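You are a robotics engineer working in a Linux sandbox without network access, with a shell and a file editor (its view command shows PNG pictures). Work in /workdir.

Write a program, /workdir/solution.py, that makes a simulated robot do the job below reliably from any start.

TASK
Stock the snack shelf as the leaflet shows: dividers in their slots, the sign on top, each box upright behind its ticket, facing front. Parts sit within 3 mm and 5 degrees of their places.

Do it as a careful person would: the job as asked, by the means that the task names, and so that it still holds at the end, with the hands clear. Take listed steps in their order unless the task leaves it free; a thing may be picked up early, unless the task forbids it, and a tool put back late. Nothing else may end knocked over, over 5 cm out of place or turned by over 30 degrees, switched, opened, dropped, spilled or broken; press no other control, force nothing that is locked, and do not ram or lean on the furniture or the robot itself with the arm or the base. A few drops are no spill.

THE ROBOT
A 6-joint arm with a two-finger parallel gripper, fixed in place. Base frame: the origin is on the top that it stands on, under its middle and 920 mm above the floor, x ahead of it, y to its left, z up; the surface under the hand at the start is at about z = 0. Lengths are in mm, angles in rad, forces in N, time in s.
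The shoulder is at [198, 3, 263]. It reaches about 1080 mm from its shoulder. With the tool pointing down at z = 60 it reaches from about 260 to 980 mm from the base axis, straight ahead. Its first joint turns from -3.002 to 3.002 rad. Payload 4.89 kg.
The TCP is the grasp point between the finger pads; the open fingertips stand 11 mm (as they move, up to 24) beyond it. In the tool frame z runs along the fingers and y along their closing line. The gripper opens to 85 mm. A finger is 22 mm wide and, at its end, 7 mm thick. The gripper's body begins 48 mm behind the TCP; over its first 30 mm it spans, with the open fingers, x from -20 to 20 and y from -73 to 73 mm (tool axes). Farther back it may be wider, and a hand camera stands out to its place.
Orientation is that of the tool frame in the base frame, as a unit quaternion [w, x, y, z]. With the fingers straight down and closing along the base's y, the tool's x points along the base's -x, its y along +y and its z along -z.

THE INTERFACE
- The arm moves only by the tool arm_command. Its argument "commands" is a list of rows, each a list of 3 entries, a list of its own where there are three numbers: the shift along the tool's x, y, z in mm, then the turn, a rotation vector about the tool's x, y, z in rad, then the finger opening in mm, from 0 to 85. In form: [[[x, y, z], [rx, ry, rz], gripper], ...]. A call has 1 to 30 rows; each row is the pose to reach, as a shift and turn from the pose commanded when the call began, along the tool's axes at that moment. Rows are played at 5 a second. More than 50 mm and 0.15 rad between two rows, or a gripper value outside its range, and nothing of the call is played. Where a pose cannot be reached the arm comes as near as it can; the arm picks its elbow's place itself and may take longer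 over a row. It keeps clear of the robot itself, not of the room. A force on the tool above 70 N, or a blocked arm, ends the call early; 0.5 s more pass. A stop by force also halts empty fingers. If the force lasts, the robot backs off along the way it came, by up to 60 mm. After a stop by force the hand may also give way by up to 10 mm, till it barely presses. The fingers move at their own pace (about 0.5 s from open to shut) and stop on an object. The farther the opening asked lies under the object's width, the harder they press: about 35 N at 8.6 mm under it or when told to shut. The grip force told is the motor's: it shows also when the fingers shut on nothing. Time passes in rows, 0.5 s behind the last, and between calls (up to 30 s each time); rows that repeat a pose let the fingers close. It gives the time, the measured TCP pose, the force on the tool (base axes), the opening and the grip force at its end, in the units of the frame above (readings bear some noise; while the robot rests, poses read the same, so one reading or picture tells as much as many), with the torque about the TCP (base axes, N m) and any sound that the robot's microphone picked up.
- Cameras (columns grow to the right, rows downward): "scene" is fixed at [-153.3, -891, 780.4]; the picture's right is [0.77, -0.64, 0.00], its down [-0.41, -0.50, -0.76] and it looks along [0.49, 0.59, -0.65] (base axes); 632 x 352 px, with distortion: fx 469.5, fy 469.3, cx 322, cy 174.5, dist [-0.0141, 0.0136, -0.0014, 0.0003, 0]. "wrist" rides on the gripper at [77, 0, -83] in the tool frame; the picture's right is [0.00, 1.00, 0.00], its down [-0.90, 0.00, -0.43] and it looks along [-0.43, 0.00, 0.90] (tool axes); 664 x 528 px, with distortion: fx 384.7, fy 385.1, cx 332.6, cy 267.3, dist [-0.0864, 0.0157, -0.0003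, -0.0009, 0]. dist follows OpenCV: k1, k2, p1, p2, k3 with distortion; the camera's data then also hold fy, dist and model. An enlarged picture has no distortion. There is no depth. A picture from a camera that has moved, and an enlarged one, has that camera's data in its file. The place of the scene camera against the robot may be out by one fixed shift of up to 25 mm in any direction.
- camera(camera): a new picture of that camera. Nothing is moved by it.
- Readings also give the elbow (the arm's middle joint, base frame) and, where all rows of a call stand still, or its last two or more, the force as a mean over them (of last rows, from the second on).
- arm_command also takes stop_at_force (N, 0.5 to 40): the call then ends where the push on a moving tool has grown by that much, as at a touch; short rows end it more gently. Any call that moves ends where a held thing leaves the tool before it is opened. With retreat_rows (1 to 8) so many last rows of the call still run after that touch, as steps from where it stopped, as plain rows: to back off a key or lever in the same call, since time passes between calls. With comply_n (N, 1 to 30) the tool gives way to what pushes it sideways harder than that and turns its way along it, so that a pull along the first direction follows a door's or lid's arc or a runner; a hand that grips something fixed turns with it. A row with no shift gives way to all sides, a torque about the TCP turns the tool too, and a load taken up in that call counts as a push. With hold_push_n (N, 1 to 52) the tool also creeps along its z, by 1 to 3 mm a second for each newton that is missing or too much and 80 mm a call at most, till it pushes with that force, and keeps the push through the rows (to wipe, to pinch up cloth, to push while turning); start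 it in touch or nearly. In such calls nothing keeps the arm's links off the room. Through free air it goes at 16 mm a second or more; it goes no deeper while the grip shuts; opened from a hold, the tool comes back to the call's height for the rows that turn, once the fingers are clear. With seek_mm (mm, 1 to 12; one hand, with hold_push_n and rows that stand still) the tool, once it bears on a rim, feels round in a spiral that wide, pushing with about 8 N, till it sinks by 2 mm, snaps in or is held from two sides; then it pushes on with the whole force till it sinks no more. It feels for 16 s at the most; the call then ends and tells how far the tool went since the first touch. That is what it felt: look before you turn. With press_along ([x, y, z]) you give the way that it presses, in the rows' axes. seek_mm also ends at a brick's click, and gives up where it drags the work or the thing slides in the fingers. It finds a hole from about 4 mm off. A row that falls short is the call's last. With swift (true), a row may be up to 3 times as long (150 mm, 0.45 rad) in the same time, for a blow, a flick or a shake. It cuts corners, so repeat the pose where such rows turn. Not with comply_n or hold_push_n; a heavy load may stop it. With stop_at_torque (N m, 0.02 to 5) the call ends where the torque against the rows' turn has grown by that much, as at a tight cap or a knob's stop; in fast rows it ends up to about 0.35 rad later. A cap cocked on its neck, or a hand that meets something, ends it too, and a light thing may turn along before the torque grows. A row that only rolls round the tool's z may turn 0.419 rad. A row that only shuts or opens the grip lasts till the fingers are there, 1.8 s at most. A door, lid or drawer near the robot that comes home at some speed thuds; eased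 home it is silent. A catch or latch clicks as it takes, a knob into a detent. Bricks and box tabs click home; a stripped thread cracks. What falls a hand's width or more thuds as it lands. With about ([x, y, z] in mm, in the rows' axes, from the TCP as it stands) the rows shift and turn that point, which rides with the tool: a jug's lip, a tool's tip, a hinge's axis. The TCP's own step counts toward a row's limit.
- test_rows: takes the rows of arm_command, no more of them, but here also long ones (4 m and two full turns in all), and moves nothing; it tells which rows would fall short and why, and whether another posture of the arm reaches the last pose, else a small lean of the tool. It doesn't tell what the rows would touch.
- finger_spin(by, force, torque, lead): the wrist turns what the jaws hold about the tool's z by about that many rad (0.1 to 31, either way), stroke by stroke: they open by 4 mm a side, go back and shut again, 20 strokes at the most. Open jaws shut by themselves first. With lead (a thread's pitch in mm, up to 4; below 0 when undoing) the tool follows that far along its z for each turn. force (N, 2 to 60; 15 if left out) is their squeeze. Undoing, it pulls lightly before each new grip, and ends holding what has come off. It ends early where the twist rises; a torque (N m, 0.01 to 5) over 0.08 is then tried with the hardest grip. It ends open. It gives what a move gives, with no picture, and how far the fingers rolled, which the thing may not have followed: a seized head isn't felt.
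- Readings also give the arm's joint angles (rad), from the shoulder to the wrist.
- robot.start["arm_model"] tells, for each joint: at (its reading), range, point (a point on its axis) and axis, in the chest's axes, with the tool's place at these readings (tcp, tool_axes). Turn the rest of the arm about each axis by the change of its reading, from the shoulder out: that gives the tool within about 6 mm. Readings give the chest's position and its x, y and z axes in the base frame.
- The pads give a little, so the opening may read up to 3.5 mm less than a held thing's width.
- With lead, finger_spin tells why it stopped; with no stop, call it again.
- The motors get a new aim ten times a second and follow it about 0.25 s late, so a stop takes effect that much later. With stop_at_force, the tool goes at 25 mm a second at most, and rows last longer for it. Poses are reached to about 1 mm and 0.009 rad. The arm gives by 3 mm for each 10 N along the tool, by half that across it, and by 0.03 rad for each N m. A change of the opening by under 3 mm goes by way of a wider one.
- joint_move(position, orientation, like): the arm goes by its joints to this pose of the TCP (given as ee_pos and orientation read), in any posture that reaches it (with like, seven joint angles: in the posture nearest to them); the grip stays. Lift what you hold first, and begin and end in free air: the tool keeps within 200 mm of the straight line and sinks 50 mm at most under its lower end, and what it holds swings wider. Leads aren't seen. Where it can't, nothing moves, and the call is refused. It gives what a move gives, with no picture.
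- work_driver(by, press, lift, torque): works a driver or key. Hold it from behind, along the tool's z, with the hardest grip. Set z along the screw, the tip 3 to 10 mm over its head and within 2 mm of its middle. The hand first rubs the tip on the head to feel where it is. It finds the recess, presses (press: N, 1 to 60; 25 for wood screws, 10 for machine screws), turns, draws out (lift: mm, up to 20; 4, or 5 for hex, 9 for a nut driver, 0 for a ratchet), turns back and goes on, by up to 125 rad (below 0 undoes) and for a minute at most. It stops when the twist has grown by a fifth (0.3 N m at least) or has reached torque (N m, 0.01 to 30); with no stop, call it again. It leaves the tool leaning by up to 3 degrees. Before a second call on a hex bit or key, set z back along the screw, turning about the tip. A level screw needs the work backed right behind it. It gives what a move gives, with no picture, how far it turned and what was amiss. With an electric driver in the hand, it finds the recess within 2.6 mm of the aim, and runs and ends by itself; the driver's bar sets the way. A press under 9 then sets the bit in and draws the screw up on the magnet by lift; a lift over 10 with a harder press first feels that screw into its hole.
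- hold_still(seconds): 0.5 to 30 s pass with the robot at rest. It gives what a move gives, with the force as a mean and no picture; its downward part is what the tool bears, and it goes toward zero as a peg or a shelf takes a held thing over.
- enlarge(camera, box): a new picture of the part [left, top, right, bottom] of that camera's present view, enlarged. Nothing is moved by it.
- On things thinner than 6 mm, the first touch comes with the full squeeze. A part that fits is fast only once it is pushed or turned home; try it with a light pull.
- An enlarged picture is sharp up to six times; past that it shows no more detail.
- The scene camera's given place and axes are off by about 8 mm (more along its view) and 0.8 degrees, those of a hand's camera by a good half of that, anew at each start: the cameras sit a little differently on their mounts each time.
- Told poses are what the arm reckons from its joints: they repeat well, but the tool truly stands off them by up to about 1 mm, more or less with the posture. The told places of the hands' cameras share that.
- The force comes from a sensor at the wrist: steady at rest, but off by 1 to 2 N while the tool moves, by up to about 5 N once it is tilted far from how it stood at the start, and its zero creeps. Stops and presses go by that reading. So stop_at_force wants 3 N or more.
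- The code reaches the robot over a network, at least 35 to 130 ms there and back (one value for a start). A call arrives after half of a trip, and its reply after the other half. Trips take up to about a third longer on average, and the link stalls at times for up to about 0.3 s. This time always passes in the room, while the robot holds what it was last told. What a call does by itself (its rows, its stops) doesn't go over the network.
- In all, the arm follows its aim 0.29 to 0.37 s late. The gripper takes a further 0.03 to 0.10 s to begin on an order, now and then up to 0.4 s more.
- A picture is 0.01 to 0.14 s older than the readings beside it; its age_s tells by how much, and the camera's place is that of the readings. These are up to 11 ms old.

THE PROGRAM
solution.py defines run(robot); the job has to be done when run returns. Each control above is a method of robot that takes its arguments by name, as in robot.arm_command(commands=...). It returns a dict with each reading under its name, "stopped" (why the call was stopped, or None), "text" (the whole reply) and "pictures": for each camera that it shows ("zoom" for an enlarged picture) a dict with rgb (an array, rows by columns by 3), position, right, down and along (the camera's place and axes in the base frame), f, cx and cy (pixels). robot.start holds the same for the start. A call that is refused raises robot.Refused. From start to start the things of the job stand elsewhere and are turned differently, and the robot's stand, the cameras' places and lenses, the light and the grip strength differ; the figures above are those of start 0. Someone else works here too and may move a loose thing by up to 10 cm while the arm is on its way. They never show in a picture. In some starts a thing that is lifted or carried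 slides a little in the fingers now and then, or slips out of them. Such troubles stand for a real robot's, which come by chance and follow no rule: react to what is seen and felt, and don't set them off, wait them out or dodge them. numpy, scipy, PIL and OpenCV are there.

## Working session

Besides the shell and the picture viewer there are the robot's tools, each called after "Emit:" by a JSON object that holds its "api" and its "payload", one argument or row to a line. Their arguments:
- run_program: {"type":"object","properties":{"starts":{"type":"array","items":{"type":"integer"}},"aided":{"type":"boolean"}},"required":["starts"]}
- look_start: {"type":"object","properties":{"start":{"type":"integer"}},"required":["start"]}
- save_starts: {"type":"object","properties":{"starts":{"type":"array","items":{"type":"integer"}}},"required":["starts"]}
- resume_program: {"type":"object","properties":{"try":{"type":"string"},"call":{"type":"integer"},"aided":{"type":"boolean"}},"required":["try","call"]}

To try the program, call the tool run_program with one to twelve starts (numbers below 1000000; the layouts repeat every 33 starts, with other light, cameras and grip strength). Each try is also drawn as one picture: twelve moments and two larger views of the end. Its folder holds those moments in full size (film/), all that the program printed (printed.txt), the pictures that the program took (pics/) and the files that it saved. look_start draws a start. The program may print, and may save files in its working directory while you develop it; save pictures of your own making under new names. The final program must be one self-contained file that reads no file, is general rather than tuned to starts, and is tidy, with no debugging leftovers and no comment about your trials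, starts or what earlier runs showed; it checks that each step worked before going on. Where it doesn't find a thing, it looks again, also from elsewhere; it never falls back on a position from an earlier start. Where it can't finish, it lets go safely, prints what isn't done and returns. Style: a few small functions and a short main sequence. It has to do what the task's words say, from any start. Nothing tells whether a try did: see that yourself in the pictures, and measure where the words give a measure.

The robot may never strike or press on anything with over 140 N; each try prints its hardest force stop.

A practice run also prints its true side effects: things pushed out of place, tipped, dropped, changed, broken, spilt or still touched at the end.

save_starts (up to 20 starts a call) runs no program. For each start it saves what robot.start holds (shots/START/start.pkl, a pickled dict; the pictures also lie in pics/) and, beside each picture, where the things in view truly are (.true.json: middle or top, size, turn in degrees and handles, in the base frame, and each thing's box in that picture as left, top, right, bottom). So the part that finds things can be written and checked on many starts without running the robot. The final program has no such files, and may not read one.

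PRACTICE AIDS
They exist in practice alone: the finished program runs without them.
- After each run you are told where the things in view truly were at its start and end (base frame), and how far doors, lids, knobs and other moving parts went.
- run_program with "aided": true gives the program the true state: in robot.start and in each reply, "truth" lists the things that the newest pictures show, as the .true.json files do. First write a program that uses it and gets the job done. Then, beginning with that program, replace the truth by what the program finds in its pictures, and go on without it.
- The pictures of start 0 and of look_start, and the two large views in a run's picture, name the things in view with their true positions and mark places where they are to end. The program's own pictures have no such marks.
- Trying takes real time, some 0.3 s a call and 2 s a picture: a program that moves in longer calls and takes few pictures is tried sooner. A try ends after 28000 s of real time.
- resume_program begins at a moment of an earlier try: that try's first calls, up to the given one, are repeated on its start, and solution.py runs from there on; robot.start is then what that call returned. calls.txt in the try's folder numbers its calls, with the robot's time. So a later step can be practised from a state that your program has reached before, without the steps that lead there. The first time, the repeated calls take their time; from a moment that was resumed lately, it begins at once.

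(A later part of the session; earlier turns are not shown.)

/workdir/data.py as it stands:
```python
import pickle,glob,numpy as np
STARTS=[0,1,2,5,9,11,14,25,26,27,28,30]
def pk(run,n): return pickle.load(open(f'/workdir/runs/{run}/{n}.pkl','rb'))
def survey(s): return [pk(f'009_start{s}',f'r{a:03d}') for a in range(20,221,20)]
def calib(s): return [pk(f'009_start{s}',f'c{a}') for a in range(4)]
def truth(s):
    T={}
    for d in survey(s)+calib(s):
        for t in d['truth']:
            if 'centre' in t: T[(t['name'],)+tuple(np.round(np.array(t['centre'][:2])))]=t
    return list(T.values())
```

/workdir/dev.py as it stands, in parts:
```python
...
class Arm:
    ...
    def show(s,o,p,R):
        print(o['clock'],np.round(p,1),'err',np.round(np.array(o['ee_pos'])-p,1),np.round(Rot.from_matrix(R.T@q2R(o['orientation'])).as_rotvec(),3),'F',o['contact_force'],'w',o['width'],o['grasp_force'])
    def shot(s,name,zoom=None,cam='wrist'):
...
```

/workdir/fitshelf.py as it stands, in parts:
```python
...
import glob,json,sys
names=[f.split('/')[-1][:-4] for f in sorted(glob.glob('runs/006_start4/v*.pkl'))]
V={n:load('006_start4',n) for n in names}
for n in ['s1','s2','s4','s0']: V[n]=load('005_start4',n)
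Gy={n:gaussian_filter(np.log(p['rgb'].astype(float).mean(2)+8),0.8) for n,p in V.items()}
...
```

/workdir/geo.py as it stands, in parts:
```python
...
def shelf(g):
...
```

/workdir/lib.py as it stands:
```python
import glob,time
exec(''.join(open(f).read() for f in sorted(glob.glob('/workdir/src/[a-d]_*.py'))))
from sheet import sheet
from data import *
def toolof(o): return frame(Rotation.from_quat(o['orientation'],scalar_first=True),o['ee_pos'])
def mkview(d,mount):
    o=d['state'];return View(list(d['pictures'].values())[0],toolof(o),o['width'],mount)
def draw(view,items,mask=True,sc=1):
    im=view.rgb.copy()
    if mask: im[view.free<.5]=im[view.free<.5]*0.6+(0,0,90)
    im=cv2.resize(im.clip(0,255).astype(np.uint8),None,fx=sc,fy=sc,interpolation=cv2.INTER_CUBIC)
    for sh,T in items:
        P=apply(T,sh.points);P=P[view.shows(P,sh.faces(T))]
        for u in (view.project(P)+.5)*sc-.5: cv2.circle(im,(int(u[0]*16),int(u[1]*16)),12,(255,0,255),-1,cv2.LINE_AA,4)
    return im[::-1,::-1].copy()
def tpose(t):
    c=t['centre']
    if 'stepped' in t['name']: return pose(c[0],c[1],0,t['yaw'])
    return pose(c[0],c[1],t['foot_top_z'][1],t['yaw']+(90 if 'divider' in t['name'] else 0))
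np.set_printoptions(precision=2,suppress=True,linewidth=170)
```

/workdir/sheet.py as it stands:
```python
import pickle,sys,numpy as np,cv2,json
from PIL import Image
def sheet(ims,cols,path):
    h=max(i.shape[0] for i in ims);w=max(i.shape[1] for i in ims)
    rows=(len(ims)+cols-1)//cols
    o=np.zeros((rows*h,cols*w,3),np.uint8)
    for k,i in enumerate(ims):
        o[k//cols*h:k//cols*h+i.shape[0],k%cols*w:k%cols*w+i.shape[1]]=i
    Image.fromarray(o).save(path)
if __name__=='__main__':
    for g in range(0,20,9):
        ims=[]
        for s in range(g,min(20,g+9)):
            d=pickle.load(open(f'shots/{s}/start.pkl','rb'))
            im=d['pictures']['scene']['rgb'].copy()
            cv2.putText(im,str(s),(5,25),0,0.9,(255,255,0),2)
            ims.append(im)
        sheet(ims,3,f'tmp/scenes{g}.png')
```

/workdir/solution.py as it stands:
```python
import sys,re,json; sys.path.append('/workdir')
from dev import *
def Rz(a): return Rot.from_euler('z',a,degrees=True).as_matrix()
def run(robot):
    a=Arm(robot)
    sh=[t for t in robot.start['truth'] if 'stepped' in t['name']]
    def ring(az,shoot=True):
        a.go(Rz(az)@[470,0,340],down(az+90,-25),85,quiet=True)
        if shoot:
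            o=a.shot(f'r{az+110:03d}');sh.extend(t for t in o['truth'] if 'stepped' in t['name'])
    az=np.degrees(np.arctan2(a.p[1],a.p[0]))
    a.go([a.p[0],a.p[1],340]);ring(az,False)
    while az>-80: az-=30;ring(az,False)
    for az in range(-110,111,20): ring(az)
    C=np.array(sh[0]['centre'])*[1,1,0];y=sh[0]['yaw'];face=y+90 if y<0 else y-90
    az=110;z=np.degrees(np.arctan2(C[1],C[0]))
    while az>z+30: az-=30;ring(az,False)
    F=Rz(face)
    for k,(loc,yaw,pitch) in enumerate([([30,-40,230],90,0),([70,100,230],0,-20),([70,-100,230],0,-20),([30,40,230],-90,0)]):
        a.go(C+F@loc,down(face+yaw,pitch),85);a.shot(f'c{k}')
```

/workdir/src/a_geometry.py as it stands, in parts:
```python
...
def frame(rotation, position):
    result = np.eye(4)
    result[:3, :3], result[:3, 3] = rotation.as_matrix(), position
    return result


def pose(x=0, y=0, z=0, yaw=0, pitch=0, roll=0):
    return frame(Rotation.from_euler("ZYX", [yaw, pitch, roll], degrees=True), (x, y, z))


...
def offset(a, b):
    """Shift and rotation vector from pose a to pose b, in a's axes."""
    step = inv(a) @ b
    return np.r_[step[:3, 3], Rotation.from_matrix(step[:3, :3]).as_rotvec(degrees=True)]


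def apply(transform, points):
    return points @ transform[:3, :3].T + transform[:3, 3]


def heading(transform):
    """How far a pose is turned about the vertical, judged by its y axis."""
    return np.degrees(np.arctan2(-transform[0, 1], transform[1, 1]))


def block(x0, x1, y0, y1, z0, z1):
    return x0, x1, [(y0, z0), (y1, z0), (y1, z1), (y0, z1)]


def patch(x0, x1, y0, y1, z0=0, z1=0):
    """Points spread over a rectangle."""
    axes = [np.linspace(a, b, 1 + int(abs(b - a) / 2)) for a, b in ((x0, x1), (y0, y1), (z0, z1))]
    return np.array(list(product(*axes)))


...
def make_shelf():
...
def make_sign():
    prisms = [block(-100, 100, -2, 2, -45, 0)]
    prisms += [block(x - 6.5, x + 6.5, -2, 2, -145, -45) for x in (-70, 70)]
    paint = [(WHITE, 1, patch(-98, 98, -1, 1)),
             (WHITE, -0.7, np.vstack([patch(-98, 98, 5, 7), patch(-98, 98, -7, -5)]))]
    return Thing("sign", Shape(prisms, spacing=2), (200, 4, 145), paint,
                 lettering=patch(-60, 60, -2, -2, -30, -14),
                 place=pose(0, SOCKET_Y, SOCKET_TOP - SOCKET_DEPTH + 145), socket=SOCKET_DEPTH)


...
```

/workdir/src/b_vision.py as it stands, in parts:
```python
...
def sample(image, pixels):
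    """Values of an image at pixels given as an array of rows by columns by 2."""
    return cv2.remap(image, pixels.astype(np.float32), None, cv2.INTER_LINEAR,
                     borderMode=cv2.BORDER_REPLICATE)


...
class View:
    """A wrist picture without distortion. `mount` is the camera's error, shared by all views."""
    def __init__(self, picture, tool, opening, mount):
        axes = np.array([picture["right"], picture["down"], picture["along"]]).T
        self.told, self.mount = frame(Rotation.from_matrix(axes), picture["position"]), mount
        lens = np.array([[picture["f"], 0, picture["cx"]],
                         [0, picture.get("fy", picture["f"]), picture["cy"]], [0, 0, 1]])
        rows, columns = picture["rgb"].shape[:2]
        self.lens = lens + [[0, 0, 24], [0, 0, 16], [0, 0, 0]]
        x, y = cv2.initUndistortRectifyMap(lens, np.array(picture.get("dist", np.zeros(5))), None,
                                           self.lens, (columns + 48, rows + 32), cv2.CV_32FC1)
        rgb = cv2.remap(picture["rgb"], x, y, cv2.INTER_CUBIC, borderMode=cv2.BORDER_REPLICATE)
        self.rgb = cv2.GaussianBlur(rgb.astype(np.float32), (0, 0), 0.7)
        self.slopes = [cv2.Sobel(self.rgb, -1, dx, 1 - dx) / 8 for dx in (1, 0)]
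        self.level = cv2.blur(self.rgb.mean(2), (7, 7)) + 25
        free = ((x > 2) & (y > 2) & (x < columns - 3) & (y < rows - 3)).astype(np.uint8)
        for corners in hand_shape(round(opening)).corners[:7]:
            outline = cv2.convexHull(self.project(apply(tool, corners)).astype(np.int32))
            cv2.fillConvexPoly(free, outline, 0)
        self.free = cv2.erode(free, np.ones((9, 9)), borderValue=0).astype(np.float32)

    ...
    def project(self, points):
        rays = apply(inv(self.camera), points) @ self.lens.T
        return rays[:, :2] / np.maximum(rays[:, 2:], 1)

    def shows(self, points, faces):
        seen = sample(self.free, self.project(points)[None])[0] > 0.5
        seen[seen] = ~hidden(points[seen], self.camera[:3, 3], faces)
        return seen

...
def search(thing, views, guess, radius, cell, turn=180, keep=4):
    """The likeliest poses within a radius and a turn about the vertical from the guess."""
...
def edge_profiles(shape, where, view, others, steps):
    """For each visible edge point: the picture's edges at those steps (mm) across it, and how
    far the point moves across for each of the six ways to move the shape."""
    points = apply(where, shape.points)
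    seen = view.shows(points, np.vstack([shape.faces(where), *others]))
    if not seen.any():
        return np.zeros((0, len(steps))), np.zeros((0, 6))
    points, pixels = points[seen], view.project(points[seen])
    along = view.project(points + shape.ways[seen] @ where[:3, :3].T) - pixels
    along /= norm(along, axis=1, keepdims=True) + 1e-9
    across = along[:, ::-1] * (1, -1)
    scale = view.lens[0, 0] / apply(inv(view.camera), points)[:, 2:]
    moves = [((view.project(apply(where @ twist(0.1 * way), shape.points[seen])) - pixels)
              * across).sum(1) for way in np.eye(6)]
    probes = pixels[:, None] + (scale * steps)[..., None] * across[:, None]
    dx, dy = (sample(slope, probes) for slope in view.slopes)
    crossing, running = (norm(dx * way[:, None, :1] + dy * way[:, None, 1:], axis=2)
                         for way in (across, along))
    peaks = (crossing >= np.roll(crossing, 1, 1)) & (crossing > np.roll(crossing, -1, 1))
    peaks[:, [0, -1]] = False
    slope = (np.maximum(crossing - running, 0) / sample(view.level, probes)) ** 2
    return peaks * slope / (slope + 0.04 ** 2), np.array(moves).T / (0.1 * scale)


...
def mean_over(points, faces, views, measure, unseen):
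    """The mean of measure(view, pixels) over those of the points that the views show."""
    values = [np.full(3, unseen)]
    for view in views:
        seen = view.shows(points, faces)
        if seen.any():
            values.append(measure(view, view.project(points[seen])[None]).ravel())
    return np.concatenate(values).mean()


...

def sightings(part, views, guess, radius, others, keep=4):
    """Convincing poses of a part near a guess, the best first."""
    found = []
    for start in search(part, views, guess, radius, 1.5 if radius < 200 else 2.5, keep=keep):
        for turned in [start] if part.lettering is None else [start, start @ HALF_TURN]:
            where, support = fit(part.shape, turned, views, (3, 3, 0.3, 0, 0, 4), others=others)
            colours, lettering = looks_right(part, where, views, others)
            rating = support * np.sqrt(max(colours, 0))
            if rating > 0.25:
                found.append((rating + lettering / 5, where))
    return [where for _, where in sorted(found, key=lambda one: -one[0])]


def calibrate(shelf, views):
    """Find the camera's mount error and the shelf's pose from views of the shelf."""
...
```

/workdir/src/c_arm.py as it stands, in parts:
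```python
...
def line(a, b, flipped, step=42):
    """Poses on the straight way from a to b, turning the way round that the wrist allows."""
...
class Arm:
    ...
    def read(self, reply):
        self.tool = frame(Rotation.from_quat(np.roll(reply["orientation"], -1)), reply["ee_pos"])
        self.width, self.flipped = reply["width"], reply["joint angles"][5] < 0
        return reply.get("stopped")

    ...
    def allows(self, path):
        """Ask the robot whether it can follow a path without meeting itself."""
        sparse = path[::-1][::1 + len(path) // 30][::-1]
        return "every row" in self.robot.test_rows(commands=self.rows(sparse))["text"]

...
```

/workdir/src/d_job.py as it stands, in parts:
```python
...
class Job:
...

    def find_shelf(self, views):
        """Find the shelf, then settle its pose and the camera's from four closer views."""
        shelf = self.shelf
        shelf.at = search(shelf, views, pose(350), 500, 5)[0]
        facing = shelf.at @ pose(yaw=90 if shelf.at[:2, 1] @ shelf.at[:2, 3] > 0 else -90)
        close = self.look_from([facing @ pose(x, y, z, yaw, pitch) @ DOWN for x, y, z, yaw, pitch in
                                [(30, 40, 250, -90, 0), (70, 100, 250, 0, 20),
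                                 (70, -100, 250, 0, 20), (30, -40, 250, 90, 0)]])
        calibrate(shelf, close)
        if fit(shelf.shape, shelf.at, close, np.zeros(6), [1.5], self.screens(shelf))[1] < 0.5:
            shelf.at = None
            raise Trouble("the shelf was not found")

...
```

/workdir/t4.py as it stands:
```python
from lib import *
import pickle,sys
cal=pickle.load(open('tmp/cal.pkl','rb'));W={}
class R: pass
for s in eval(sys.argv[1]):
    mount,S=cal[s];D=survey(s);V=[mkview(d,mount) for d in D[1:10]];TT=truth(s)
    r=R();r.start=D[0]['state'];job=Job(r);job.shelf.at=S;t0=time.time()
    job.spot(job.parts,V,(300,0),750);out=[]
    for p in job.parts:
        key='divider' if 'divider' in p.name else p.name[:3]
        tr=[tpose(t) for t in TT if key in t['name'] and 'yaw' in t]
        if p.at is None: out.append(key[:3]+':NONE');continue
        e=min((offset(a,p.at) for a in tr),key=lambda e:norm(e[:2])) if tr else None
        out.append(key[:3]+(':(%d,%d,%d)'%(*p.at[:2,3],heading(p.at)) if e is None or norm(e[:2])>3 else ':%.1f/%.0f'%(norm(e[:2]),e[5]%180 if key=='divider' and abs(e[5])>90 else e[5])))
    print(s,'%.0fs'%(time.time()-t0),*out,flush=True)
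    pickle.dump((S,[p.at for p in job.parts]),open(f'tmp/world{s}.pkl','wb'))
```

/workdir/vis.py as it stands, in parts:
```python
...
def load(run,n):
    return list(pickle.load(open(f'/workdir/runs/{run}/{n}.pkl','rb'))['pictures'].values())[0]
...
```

View /workdir/tmp/a.png

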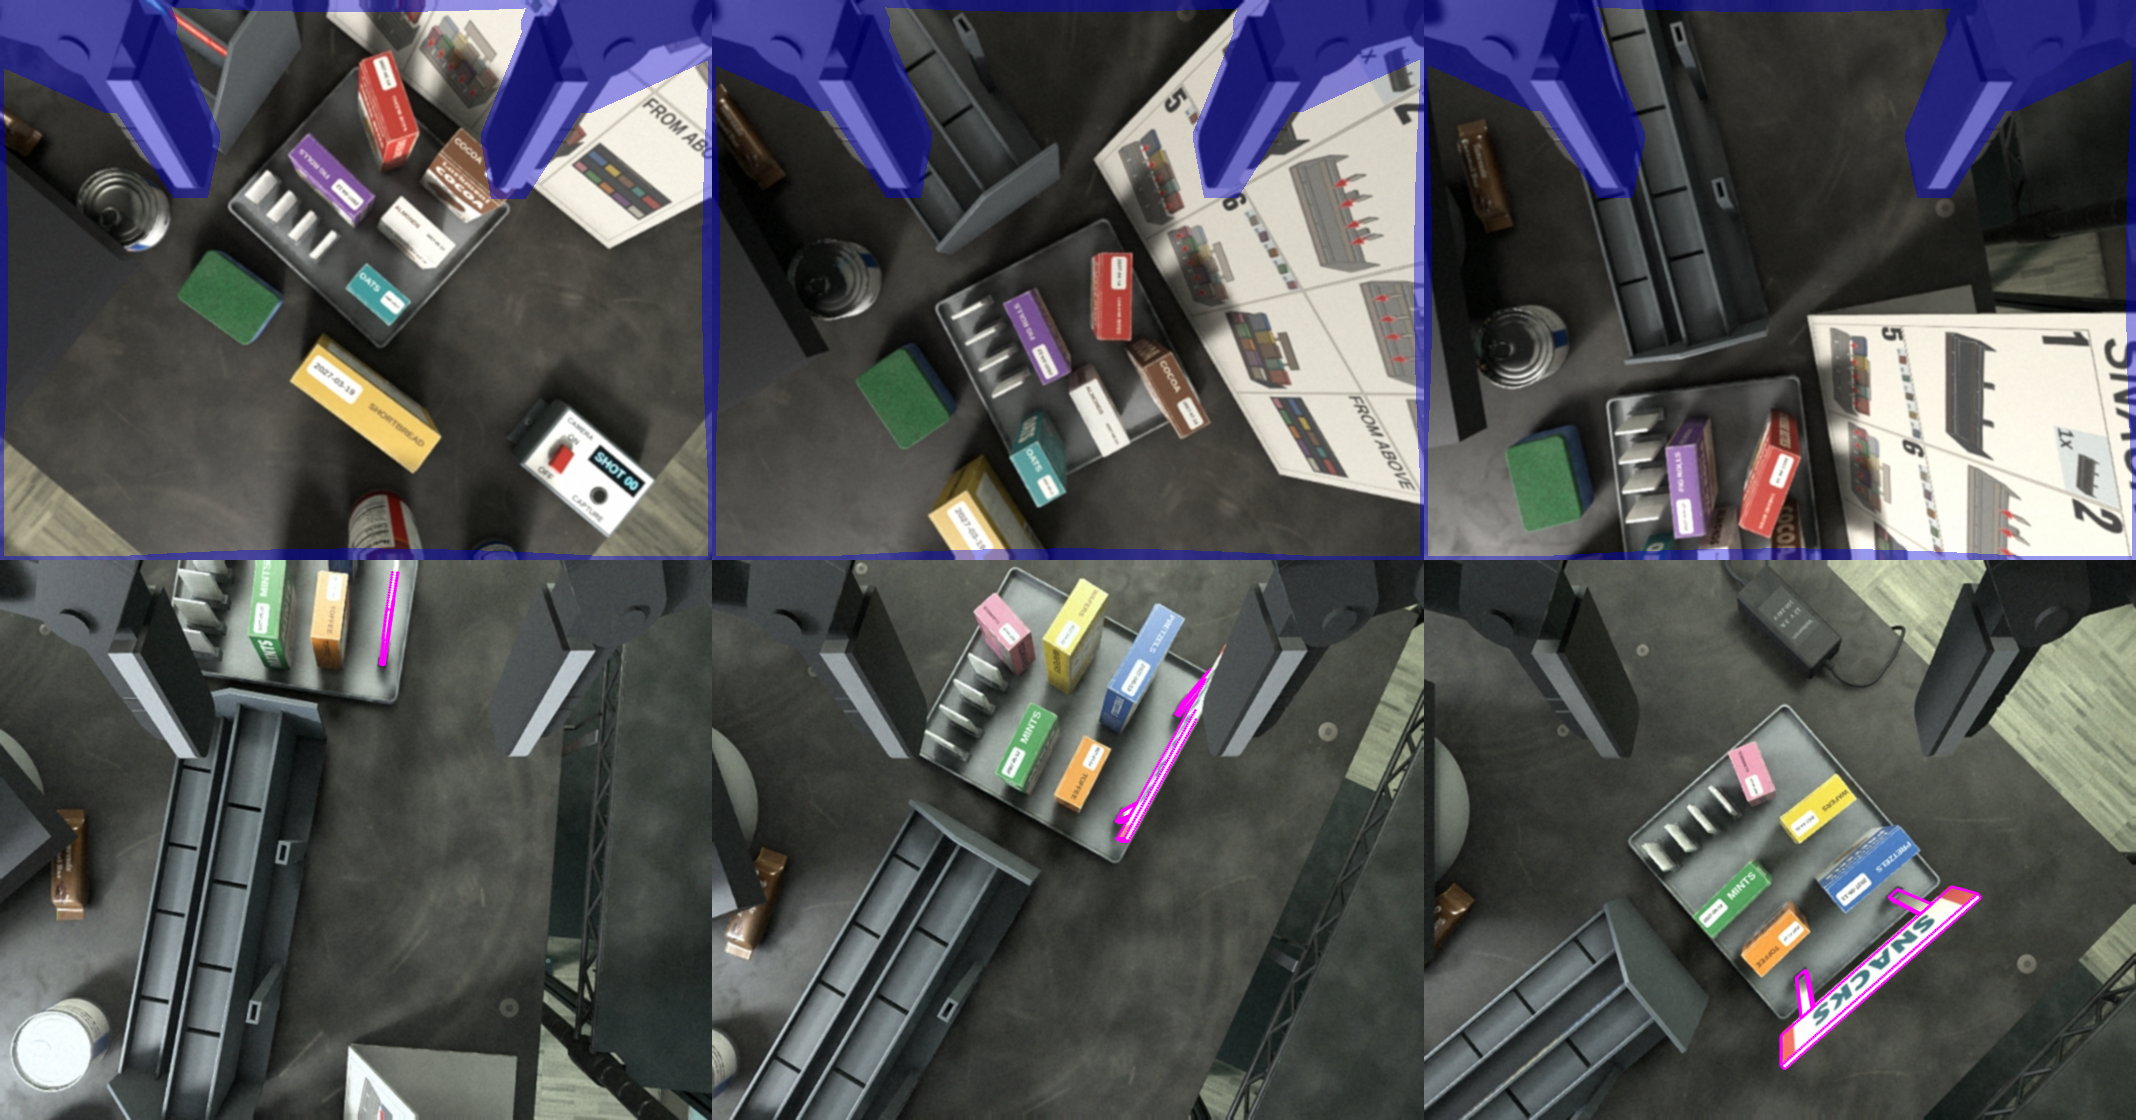

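```bash
cd /workdir && cat > t5.py <<'E'
from lib import *
mount=np.eye(4)
def vw(run,n):
    d=pk(run,n);p=list(d['pictures'].values())[0]
    tool=toolof(d['state']) if 'state' in d else frame(Rotation.from_matrix(np.array([p['right'],p['down'],p['along']]).T),p['position'])@inv(frame(Rotation.from_matrix(np.array([[0,1,0],[-.903,0,-.43],[-.43,0,.903]]).T),(76.9,0,-83.5)))
    return View(p,tool,d['state']['width'] if 'state' in d else 85,mount)
sh=make_shelf();sh.at=pose(342,27,0,-93)
calibrate(sh,[vw('006_start4',f'v{i}') for i in (0,1,3,5,7,9,11,13)]);print(offset(np.eye(4),mount),sh.at[:3,3],heading(sh.at))
pickle.dump((mount,sh.at),open('tmp/cal4.pkl','wb'))
V=[vw('008_start4','sg'),vw('005_start4','g0'),vw('005_start4','g1'),vw('008_start4','b2_pre'),vw('008_start4','b1_pre')]
sg=make_sign();T=search(sg,V[:3],pose(440,420,149),80,1.5)[0]
if abs(heading(T)+80)>90:T=T@HALF_TURN
T,s=fit(sg.shape,T,V[:3],(3,3,1,1,1,4));print(T[:3,3],heading(T),s)
x,z=np.meshgrid(np.arange(-115,115,.25),np.arange(10,-155,-.25));ims=[]
for v in (V[0],V[1]):
    P=apply(T,np.c_[x.ravel(),-2+0*x.ravel(),z.ravel()]);im=sample(v.rgb,v.project(P).reshape(*x.shape,2)).clip(0,255).astype(np.uint8)
    for zz in range(0,-150,-10): cv2.line(im,(0,(10-zz)*4),(40,(10-zz)*4),(255,255,0));cv2.putText(im,str(zz),(42,(10-zz)*4+4),0,.4,(255,255,0))
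    for xx in (-100,-76.5,-63.5,63.5,76.5,100): cv2.line(im,(int((xx+115)*4),0),(int((xx+115)*4),660),(255,0,255))
    ims.append(im)
sheet(ims,2,'tmp/a.png')
E
python3 t5.py
```

```text
Traceback (most recent call last):
  File "/workdir/t5.py", line 8, in <module>
    calibrate(sh,[vw('006_start4',f'v{i}') for i in (0,1,3,5,7,9,11,13)]);print(offset(np.eye(4),mount),sh.at[:3,3],heading(sh.at))
                  ~~^^^^^^^^^^^^^^^^^^^^^^
  File "/workdir/t5.py", line 4, in vw
    d=pk(run,n);p=list(d['pictures'].values())[0]
  File "/workdir/data.py", line 3, in pk
    def pk(run,n): return pickle.load(open(f'/workdir/runs/{run}/{n}.pkl','rb'))
                                      ~~~~^^^^^^^^^^^^^^^^^^^^^^^^^^^^^^^^^^^^^
FileNotFoundError: [Errno 2] No such file or directory: '/workdir/runs/006_start4/v5.pkl'
```

View /workdir/tmp/a.png

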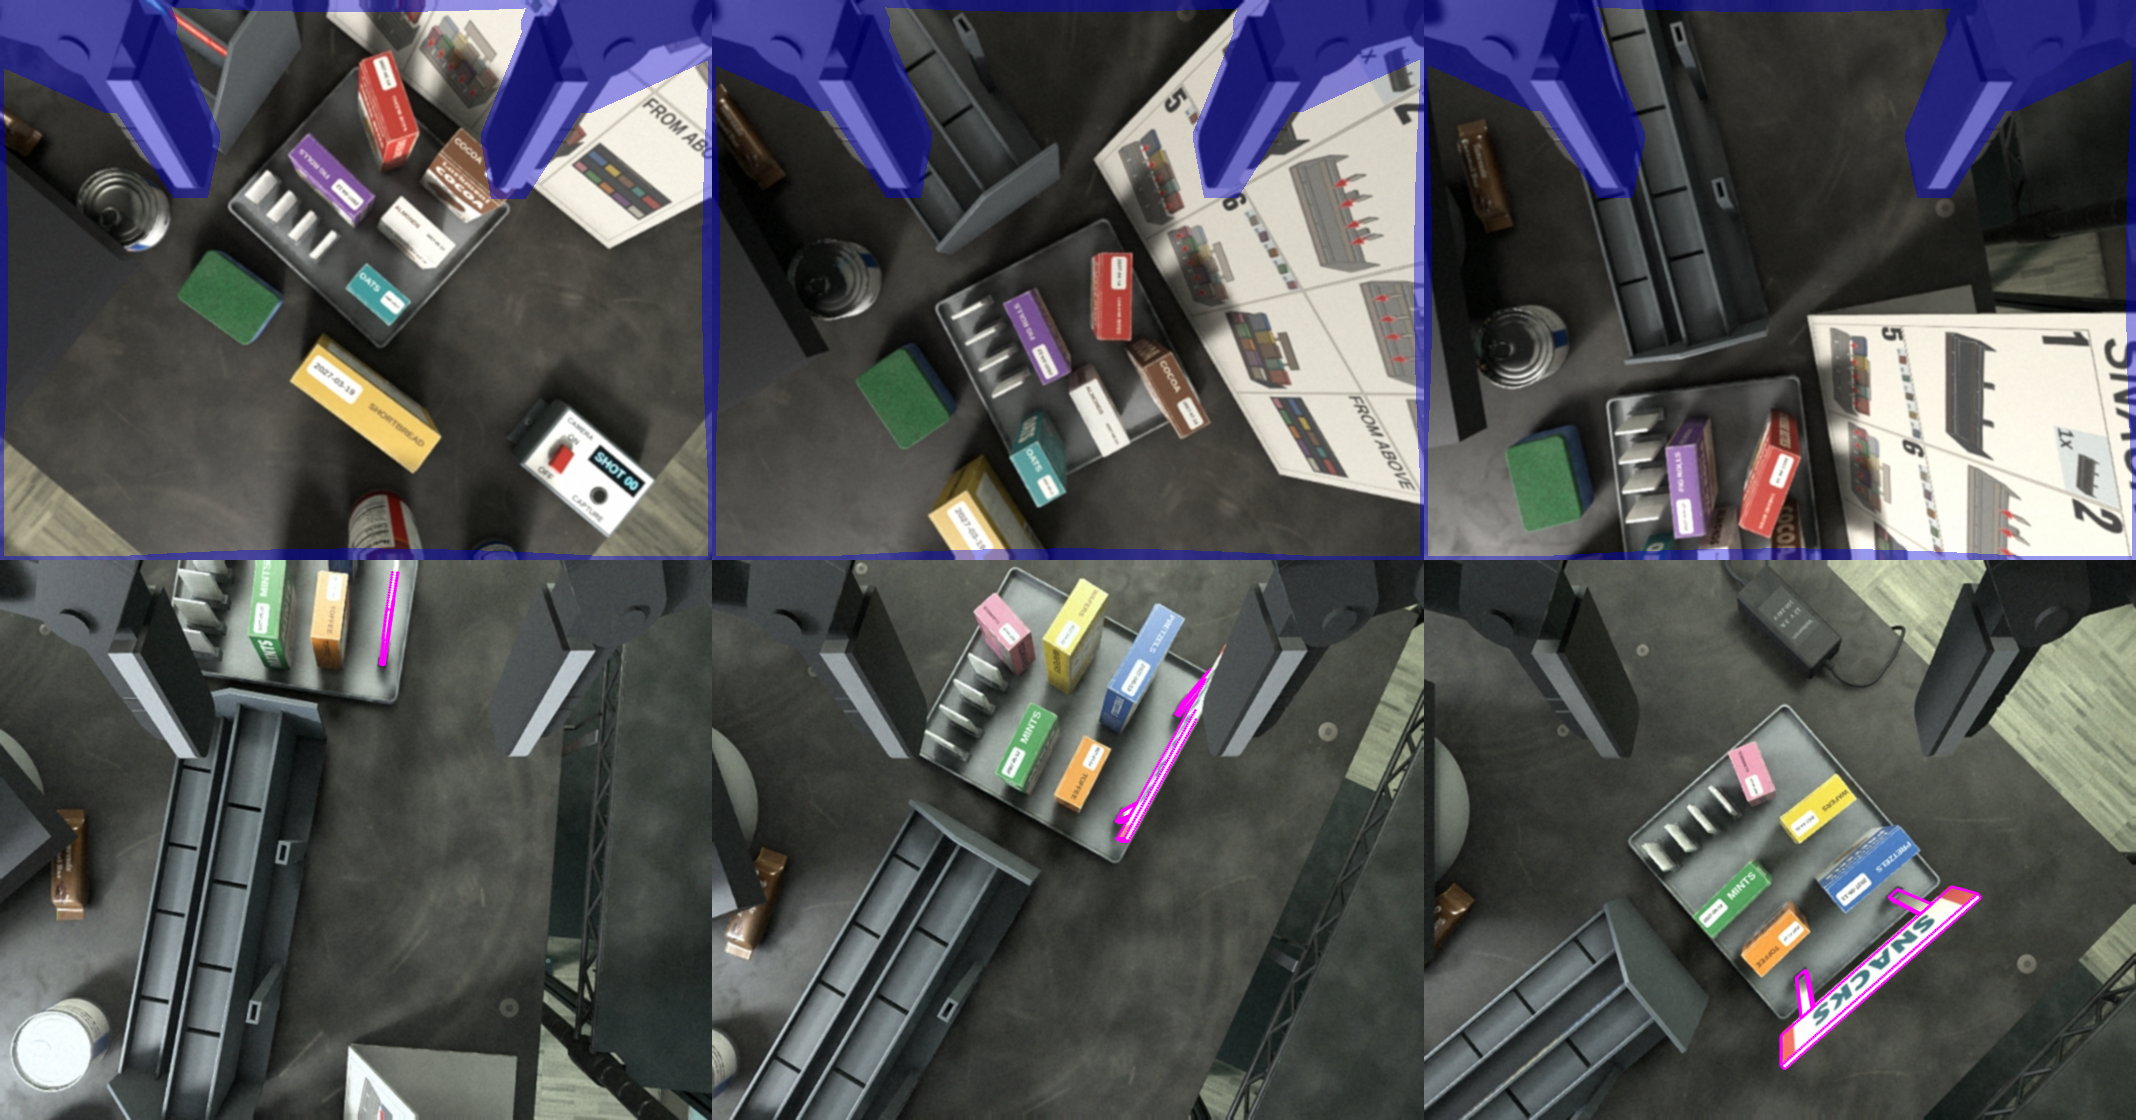

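```bash
cd /workdir && ls runs/006_start4/*.pkl | xargs -n1 basename | tr '\n' ' '; sed -i "s/\[vw('006_start4',f'v{i}') for i in (0,1,3,5,7,9,11,13)\]/[vw('006_start4',f.split('\/')[-1][:-4]) for f in glob.glob('runs\/006_start4\/v*[0-9].pkl')]/" t5.py && python3 t5.py
```

```text
v0.pkl v0z.pkl v1.pkl v10.pkl v10z.pkl v11.pkl v11z.pkl v12.pkl v12z.pkl v13.pkl v13z.pkl v1z.pkl v2.pkl v2z.pkl v3.pkl v3z.pkl v6.pkl v6z.pkl v7.pkl v7z.pkl v8.pkl v8z.pkl v9.pkl v9z.pkl [ 0.64  1.63 -2.45  0.01  0.16 -0.25] [342.3   27.42   0.25] -92.96276686287523
[447.12 412.28 149.2 ] -80.17571945516515 0.5779207811351411
```

View /workdir/tmp/a.png

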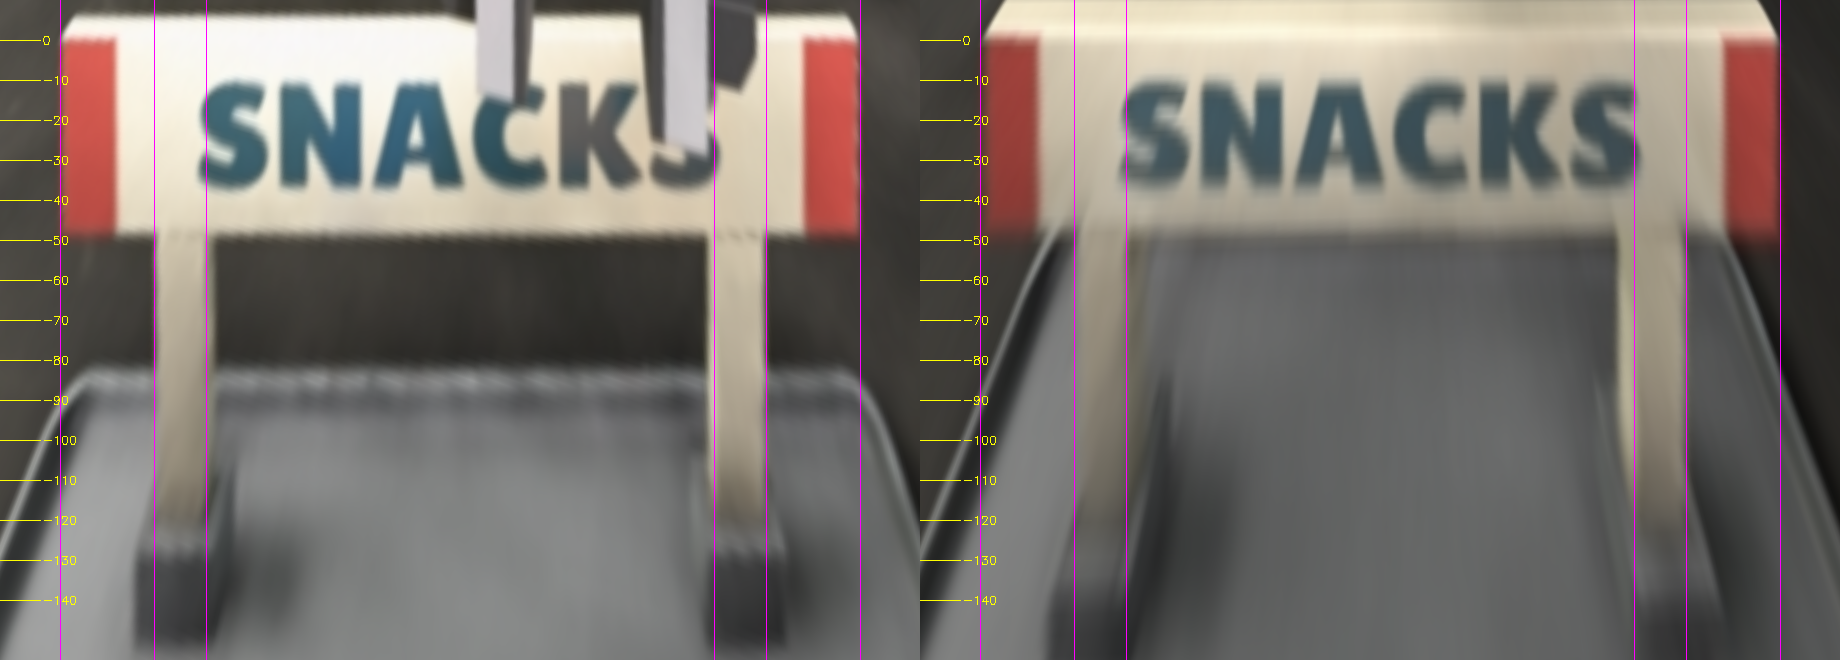

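```bash
cd /workdir && python3 - <<'E'
def sub(p,*pairs):
    s=open(p).read()
    for a,b in pairs:
        assert a in s,a
        s=s.replace(a,b)
    open(p,'w').write(s)
sub('src/a_geometry.py',("-2, 2, -45, 0)]","-2, 2, -50, 0)]"),("block(x - 6.5, x + 6.5, -2, 2, -145, -45)","block(x - 6, x + 6, -2, 2, -145, -50)"),("patch(-60, 60, -2, -2, -30, -14)","patch(-60, 60, -2, -2, -34, -14)"))
sub('src/b_vision.py',("    scale = view.lens[0, 0] / apply(inv(view.camera), points)[:, 2:]\n","    scale = np.maximum(view.lens[0, 0] / apply(inv(view.camera), points)[:, 2:], 1.6)\n"),
('''    """The mean of measure(view, pixels) over those of the points that the views show."""
    values = [np.full(3, unseen)]
    for view in views:
        seen = view.shows(points, faces)
        if seen.any():
            values.append(measure(view, view.project(points[seen])[None]).ravel())
    return np.concatenate(values).mean()
''','''    """The mean of measure(view, pixels) over a patch; views count by how large they show it."""
    total, weight = 20 * unseen, 20
    for view in views:
        pixels = view.project(points[view.shows(points, faces)]).astype(np.float32)
        if len(pixels) > 2:
            area = cv2.contourArea(cv2.convexHull(pixels))
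            total, weight = total + area * measure(view, pixels[None]).mean(), weight + area
    return total / weight
'''))
E
cat > sub.py <<'E'
def sub(p,*pairs):
    s=open(p).read()
    for a,b in pairs:
        assert s.count(a)==1,(s.count(a),a)
        s=s.replace(a,b)
    open(p,'w').write(s)
E
cat > src/z_debug.py <<'E'


# ---- practice-only logging
import pickle as _pk, time as _time, traceback as _tb
np.set_printoptions(precision=1, suppress=True, linewidth=200)
_S = dict(n=0, job=None, truth=[], t0=_time.time())
_log = open("log.txt", "w")
def _say(*a):
    print(*a, file=_log, flush=True)
def _p(T):
    return "None" if T is None else "(%.1f %.1f %.1f | %.1f)" % (*T[:3, 3], heading(T))
class _Robot:
    def __init__(s, r):
        s.r, s.start, s.calls, s.last = r, r.start, 0, r.start
        s.Refused = r.Refused
    def __getattr__(s, name):
        def call(**kw):
            o = getattr(s.r, name)(**kw); s.calls += 1
            job = _S["job"]
            if name == "camera" or name == "enlarge":
                _S["n"] += 1
                pic = list(o["pictures"].values())[0]
                st = dict(shelf=job.shelf.at, parts=[p.at for p in job.parts], mount=job.arm.mount.copy(), held=job.held, load=job.load and job.load.name, done=[p.done for p in job.parts])
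                q = {k: v for k, v in pic.items() if k != "rgb"}
                q["png"] = cv2.imencode(".png", pic["rgb"])[1]
                _pk.dump(dict(pic=q, state={k: v for k, v in s.last.items() if k not in ("pictures", "truth")}, truth=o.get("truth"), job=st), open("v%03d.pkl" % _S["n"], "wb"))
                _say("   #%d view %d" % (s.calls, _S["n"]))
                _S["truth"] = o.get("truth") or []
                for t in _S["truth"]:
                    if "yaw" in t and "divider" not in t["name"]:
                        old = _S.get(t["name"]); _S[t["name"]] = t
                        if old and norm(np.subtract(old["centre"], t["centre"])) > 2.5:
                            _say("      TRUTH", t["name"], old["centre"], old["yaw"], "->", t["centre"], t["yaw"], t.get("tilt"))
            elif name == "test_rows":
                if "every row" not in o["text"]: _say("   #%d test:" % s.calls, o["text"][:260])
            else:
                s.last = o
                _say("   #%d %s n=%d t=%.0f" % (s.calls, name[:5], len(kw.get("commands", [])), o["clock"]), o["ee_pos"], "F", o["contact_force"], "w", o["width"], o["grasp_force"], o["stopped"] or "", o.get("sound") or "", *[l for l in o["text"].split("\n") if "sound" in l or "heard" in l])
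            return o
        return call
def _wrap(cls, name, show):
    f = getattr(cls, name)
    def g(self, *a, **k):
        r = f(self, *a, **k)
        try: show(self, r, *a)
        except Exception as e: _say("logfail", name, e)
        return r
    setattr(cls, name, g)
_init = Job.__init__
def _i(self, robot):
    _init(self, robot); _S["job"] = self
Job.__init__ = _i
_stock = Job.stock
def _st(self, part):
    _say("==", part.name, _p(part.at), "real %.0f cpu %.0f" % (_time.time() - _S["t0"], _time.process_time()))
    try: _stock(self, part)
    except Trouble as e:
        _say("!! TROUBLE", part.name, e); raise
Job.stock = _st
_wrap(Job, "plan", lambda s, r, p, *a: _say("  plan flip", r.flipped, "lean", r.lean, "pick", offset(DOWN, r.pick), "at", _p(p.at)))
_wrap(Job, "spot", lambda s, r, ps, *a: _say("  spot", *[p.name + _p(p.at) for p in ps]))
_wrap(Job, "find_shelf", lambda s, r, *a: _say("  shelf", _p(s.shelf.at), "mount", offset(np.eye(4), s.arm.mount)))
_fit = fit
def fit(shape, start, views, slack, reaches=(5, 2.5, 1.5), others=()):
    r = _fit(shape, start, views, slack, reaches, others)
    import sys
    who = sys._getframe(1).f_code.co_name
    if who not in ("calibrate", "sightings") or (who == "sightings" and len(views) == 1):
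        _say("     fit", who, offset(start, r[0]), "support %.2f" % r[1], _p(r[0]))
    return r
_run = run
def run(robot):
    try: _run(_Robot(robot))
    except Exception:
        _say(_tb.format_exc()); print(_tb.format_exc()[-700:])
    _say("END real %.0f cpu %.0f" % (_time.time() - _S["t0"], _time.process_time()))
E
cat > build.sh <<'E'
#!/bin/sh
cd /workdir
if [ "$1" = final ]; then cat src/[a-d]_*.py > solution.py; else cat src/[a-d]_*.py src/z_debug.py > solution.py; fi
python3 -m py_compile solution.py && wc -l solution.py
E
chmod +x build.sh; ./build.sh; export OMP_NUM_THREADS=1 OPENBLAS_NUM_THREADS=1 && (python3 t4.py "[2,14,30,5]" > tmp/o1 2>&1 &  python3 t4.py "[26,27,28,25]" > tmp/o2 2>&1; wait); cat tmp/o1 tmp/o2 | sed 's/pre:.*alm/alm/'
```

```text
915 solution.py
2 33s div:0.4/179 div:0.3/1 div:0.4/179 div:0.5/0 div:0.6/1 div:0.7/0 div:0.8/0 div:0.7/2 sig:0.8/-0 alm:0.3/0
14 34s div:1.6/1 div:0.9/-0 div:0.7/-0 div:1.4/2 div:2.5/-1 div:2.2/-1 div:NONE div:NONE sig:(474,374,-93) alm:1.6/-1
30 36s div:1.4/180 div:1.5/180 div:1.7/179 div:1.4/0 div:1.6/179 div:1.5/180 div:2.0/0 div:NONE sig:(488,405,-88) alm:1.3/0
5 34s div:1.0/179 div:0.7/179 div:(281,-258,178) div:1.0/0 div:0.8/0 div:0.9/179 div:0.7/1 div:0.3/0 sig:(514,348,-93) alm:1.3/0
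26 32s div:0.4/0 div:0.7/179 div:0.8/180 div:0.6/0 div:(445,-58,-133) div:0.7/180 div:0.8/180 div:0.7/180 sig:(145,546,-49) alm:0.7/-0
27 34s div:1.2/0 div:2.2/1 div:0.8/179 div:0.9/179 div:1.5/1 div:1.7/0 div:1.9/180 div:(274,-286,177) sig:(459,368,-79) alm:0.7/180
28 36s div:1.0/180 div:1.7/180 div:(275,-244,-174) div:1.2/180 div:1.0/-0 div:1.3/0 div:0.5/-1 div:1.2/1 sig:(441,393,-95) alm:0.4/-1
25 34s div:0.5/180 div:0.4/-0 div:0.8/-0 div:0.2/179 div:0.6/-0 div:(284,-452,177) div:0.4/-1 div:1.6/177 sig:(502,190,-96) alm:1.8/0
```

Emit:
{"api": "run_program", "payload": {
  "starts": [4],
  "aided": true
}}

```text
start 4: the program ran to its end; ended at 24 s after 35 calls; force stops 0; side effects: none; picture: runs/010_start4/film.png
truly, at the start (base frame, mm): stepped snack shelf middle [342.0, 27.0, 56.0], turned -93.0 degrees; gummy box middle [234.0, 445.0, 34.0], turned -78.0 degrees; shelf divider middle [247.0, 372.0, 30.0], turned -80.0 degrees; mint box middle [326.0, 334.0, 39.0], turned -79.0 degrees; shelf divider middle [252.0, 342.0, 30.0], turned -80.0 degrees; toffee box middle [397.0, 346.0, 37.0], turned -78.0 degrees; shelf divider middle [290.0, -345.0, 30.0], turned -89.0 degrees; fig roll box middle [361.0, -293.0, 41.0], turned -92.0 degrees; shelf divider middle [290.0, -315.0, 30.0], turned -89.0 degrees; almond box middle [364.0, -407.0, 38.0], turned -88.0 degrees; pretzel box middle [378.0, 458.0, 54.0], turned -81.0 degrees; shelf divider middle [257.0, 313.0, 30.0], turned -80.0 degrees; wafer box middle [307.0, 446.0, 52.0], turned -83.0 degrees; shelf divider middle [262.0, 283.0, 30.0], turned -80.0 degrees; cocoa box middle [436.0, -405.0, 56.0], turned -87.0 degrees; shelf divider middle [289.0, -285.0, 30.0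], turned -89.0 degrees
truly, at the end (base frame, mm): stepped snack shelf middle [342.0, 27.0, 56.0], turned -93.0 degrees; gummy box middle [234.0, 445.0, 34.0], turned -78.0 degrees; shelf divider middle [247.0, 372.0, 30.0], turned -80.0 degrees; mint box middle [326.0, 334.0, 39.0], turned -79.0 degrees; shelf divider middle [252.0, 342.0, 30.0], turned -80.0 degrees; toffee box middle [397.0, 346.0, 37.0], turned -78.0 degrees; shelf divider middle [290.0, -345.0, 30.0], turned -89.0 degrees; fig roll box middle [361.0, -293.0, 41.0], turned -92.0 degrees; shelf divider middle [290.0, -315.0, 30.0], turned -89.0 degrees; almond box middle [364.0, -407.0, 38.0], turned -88.0 degrees; pretzel box middle [378.0, 458.0, 54.0], turned -81.0 degrees; shelf divider middle [257.0, 313.0, 30.0], turned -80.0 degrees; wafer box middle [307.0, 446.0, 52.0], turned -83.0 degrees; shelf divider middle [262.0, 283.0, 30.0], turned -80.0 degrees; cocoa box middle [436.0, -405.0, 56.0], turned -87.0 degrees; shelf divider middle [289.0, -285.0, 30.0], turned -89.0 degrees
e 831, in run
    job.survey()
    ~~~~~~~~~~^^
  File "solution.py", line 825, in survey
    self.find_shelf(views)
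    ~~~~~~~~~~~~~~~^^^^^^^
  File "solution.py", line 883, in g
    r = f(self, *a, **k)
  File "solution.py", line 656, in find_shelf
    close = self.look_from([facing @ pose(x, y, z, yaw, pitch) @ DOWN for x, y, z, yaw, pitch in
                            [(30, 40, 250, -90, 0), (70, 100, 250, 0, 20),
                             (70, -100, 250, 0, 20), (30, -40, 250, 90, 0)]])
  File "solution.py", line 643, in look_from
    self.travel(tool)
    ~~~~~~~~~~~^^^^^^
  File "solution.py", line 628, in travel
    raise Trouble("no way there")
<run_path>.Trouble: no way there
```

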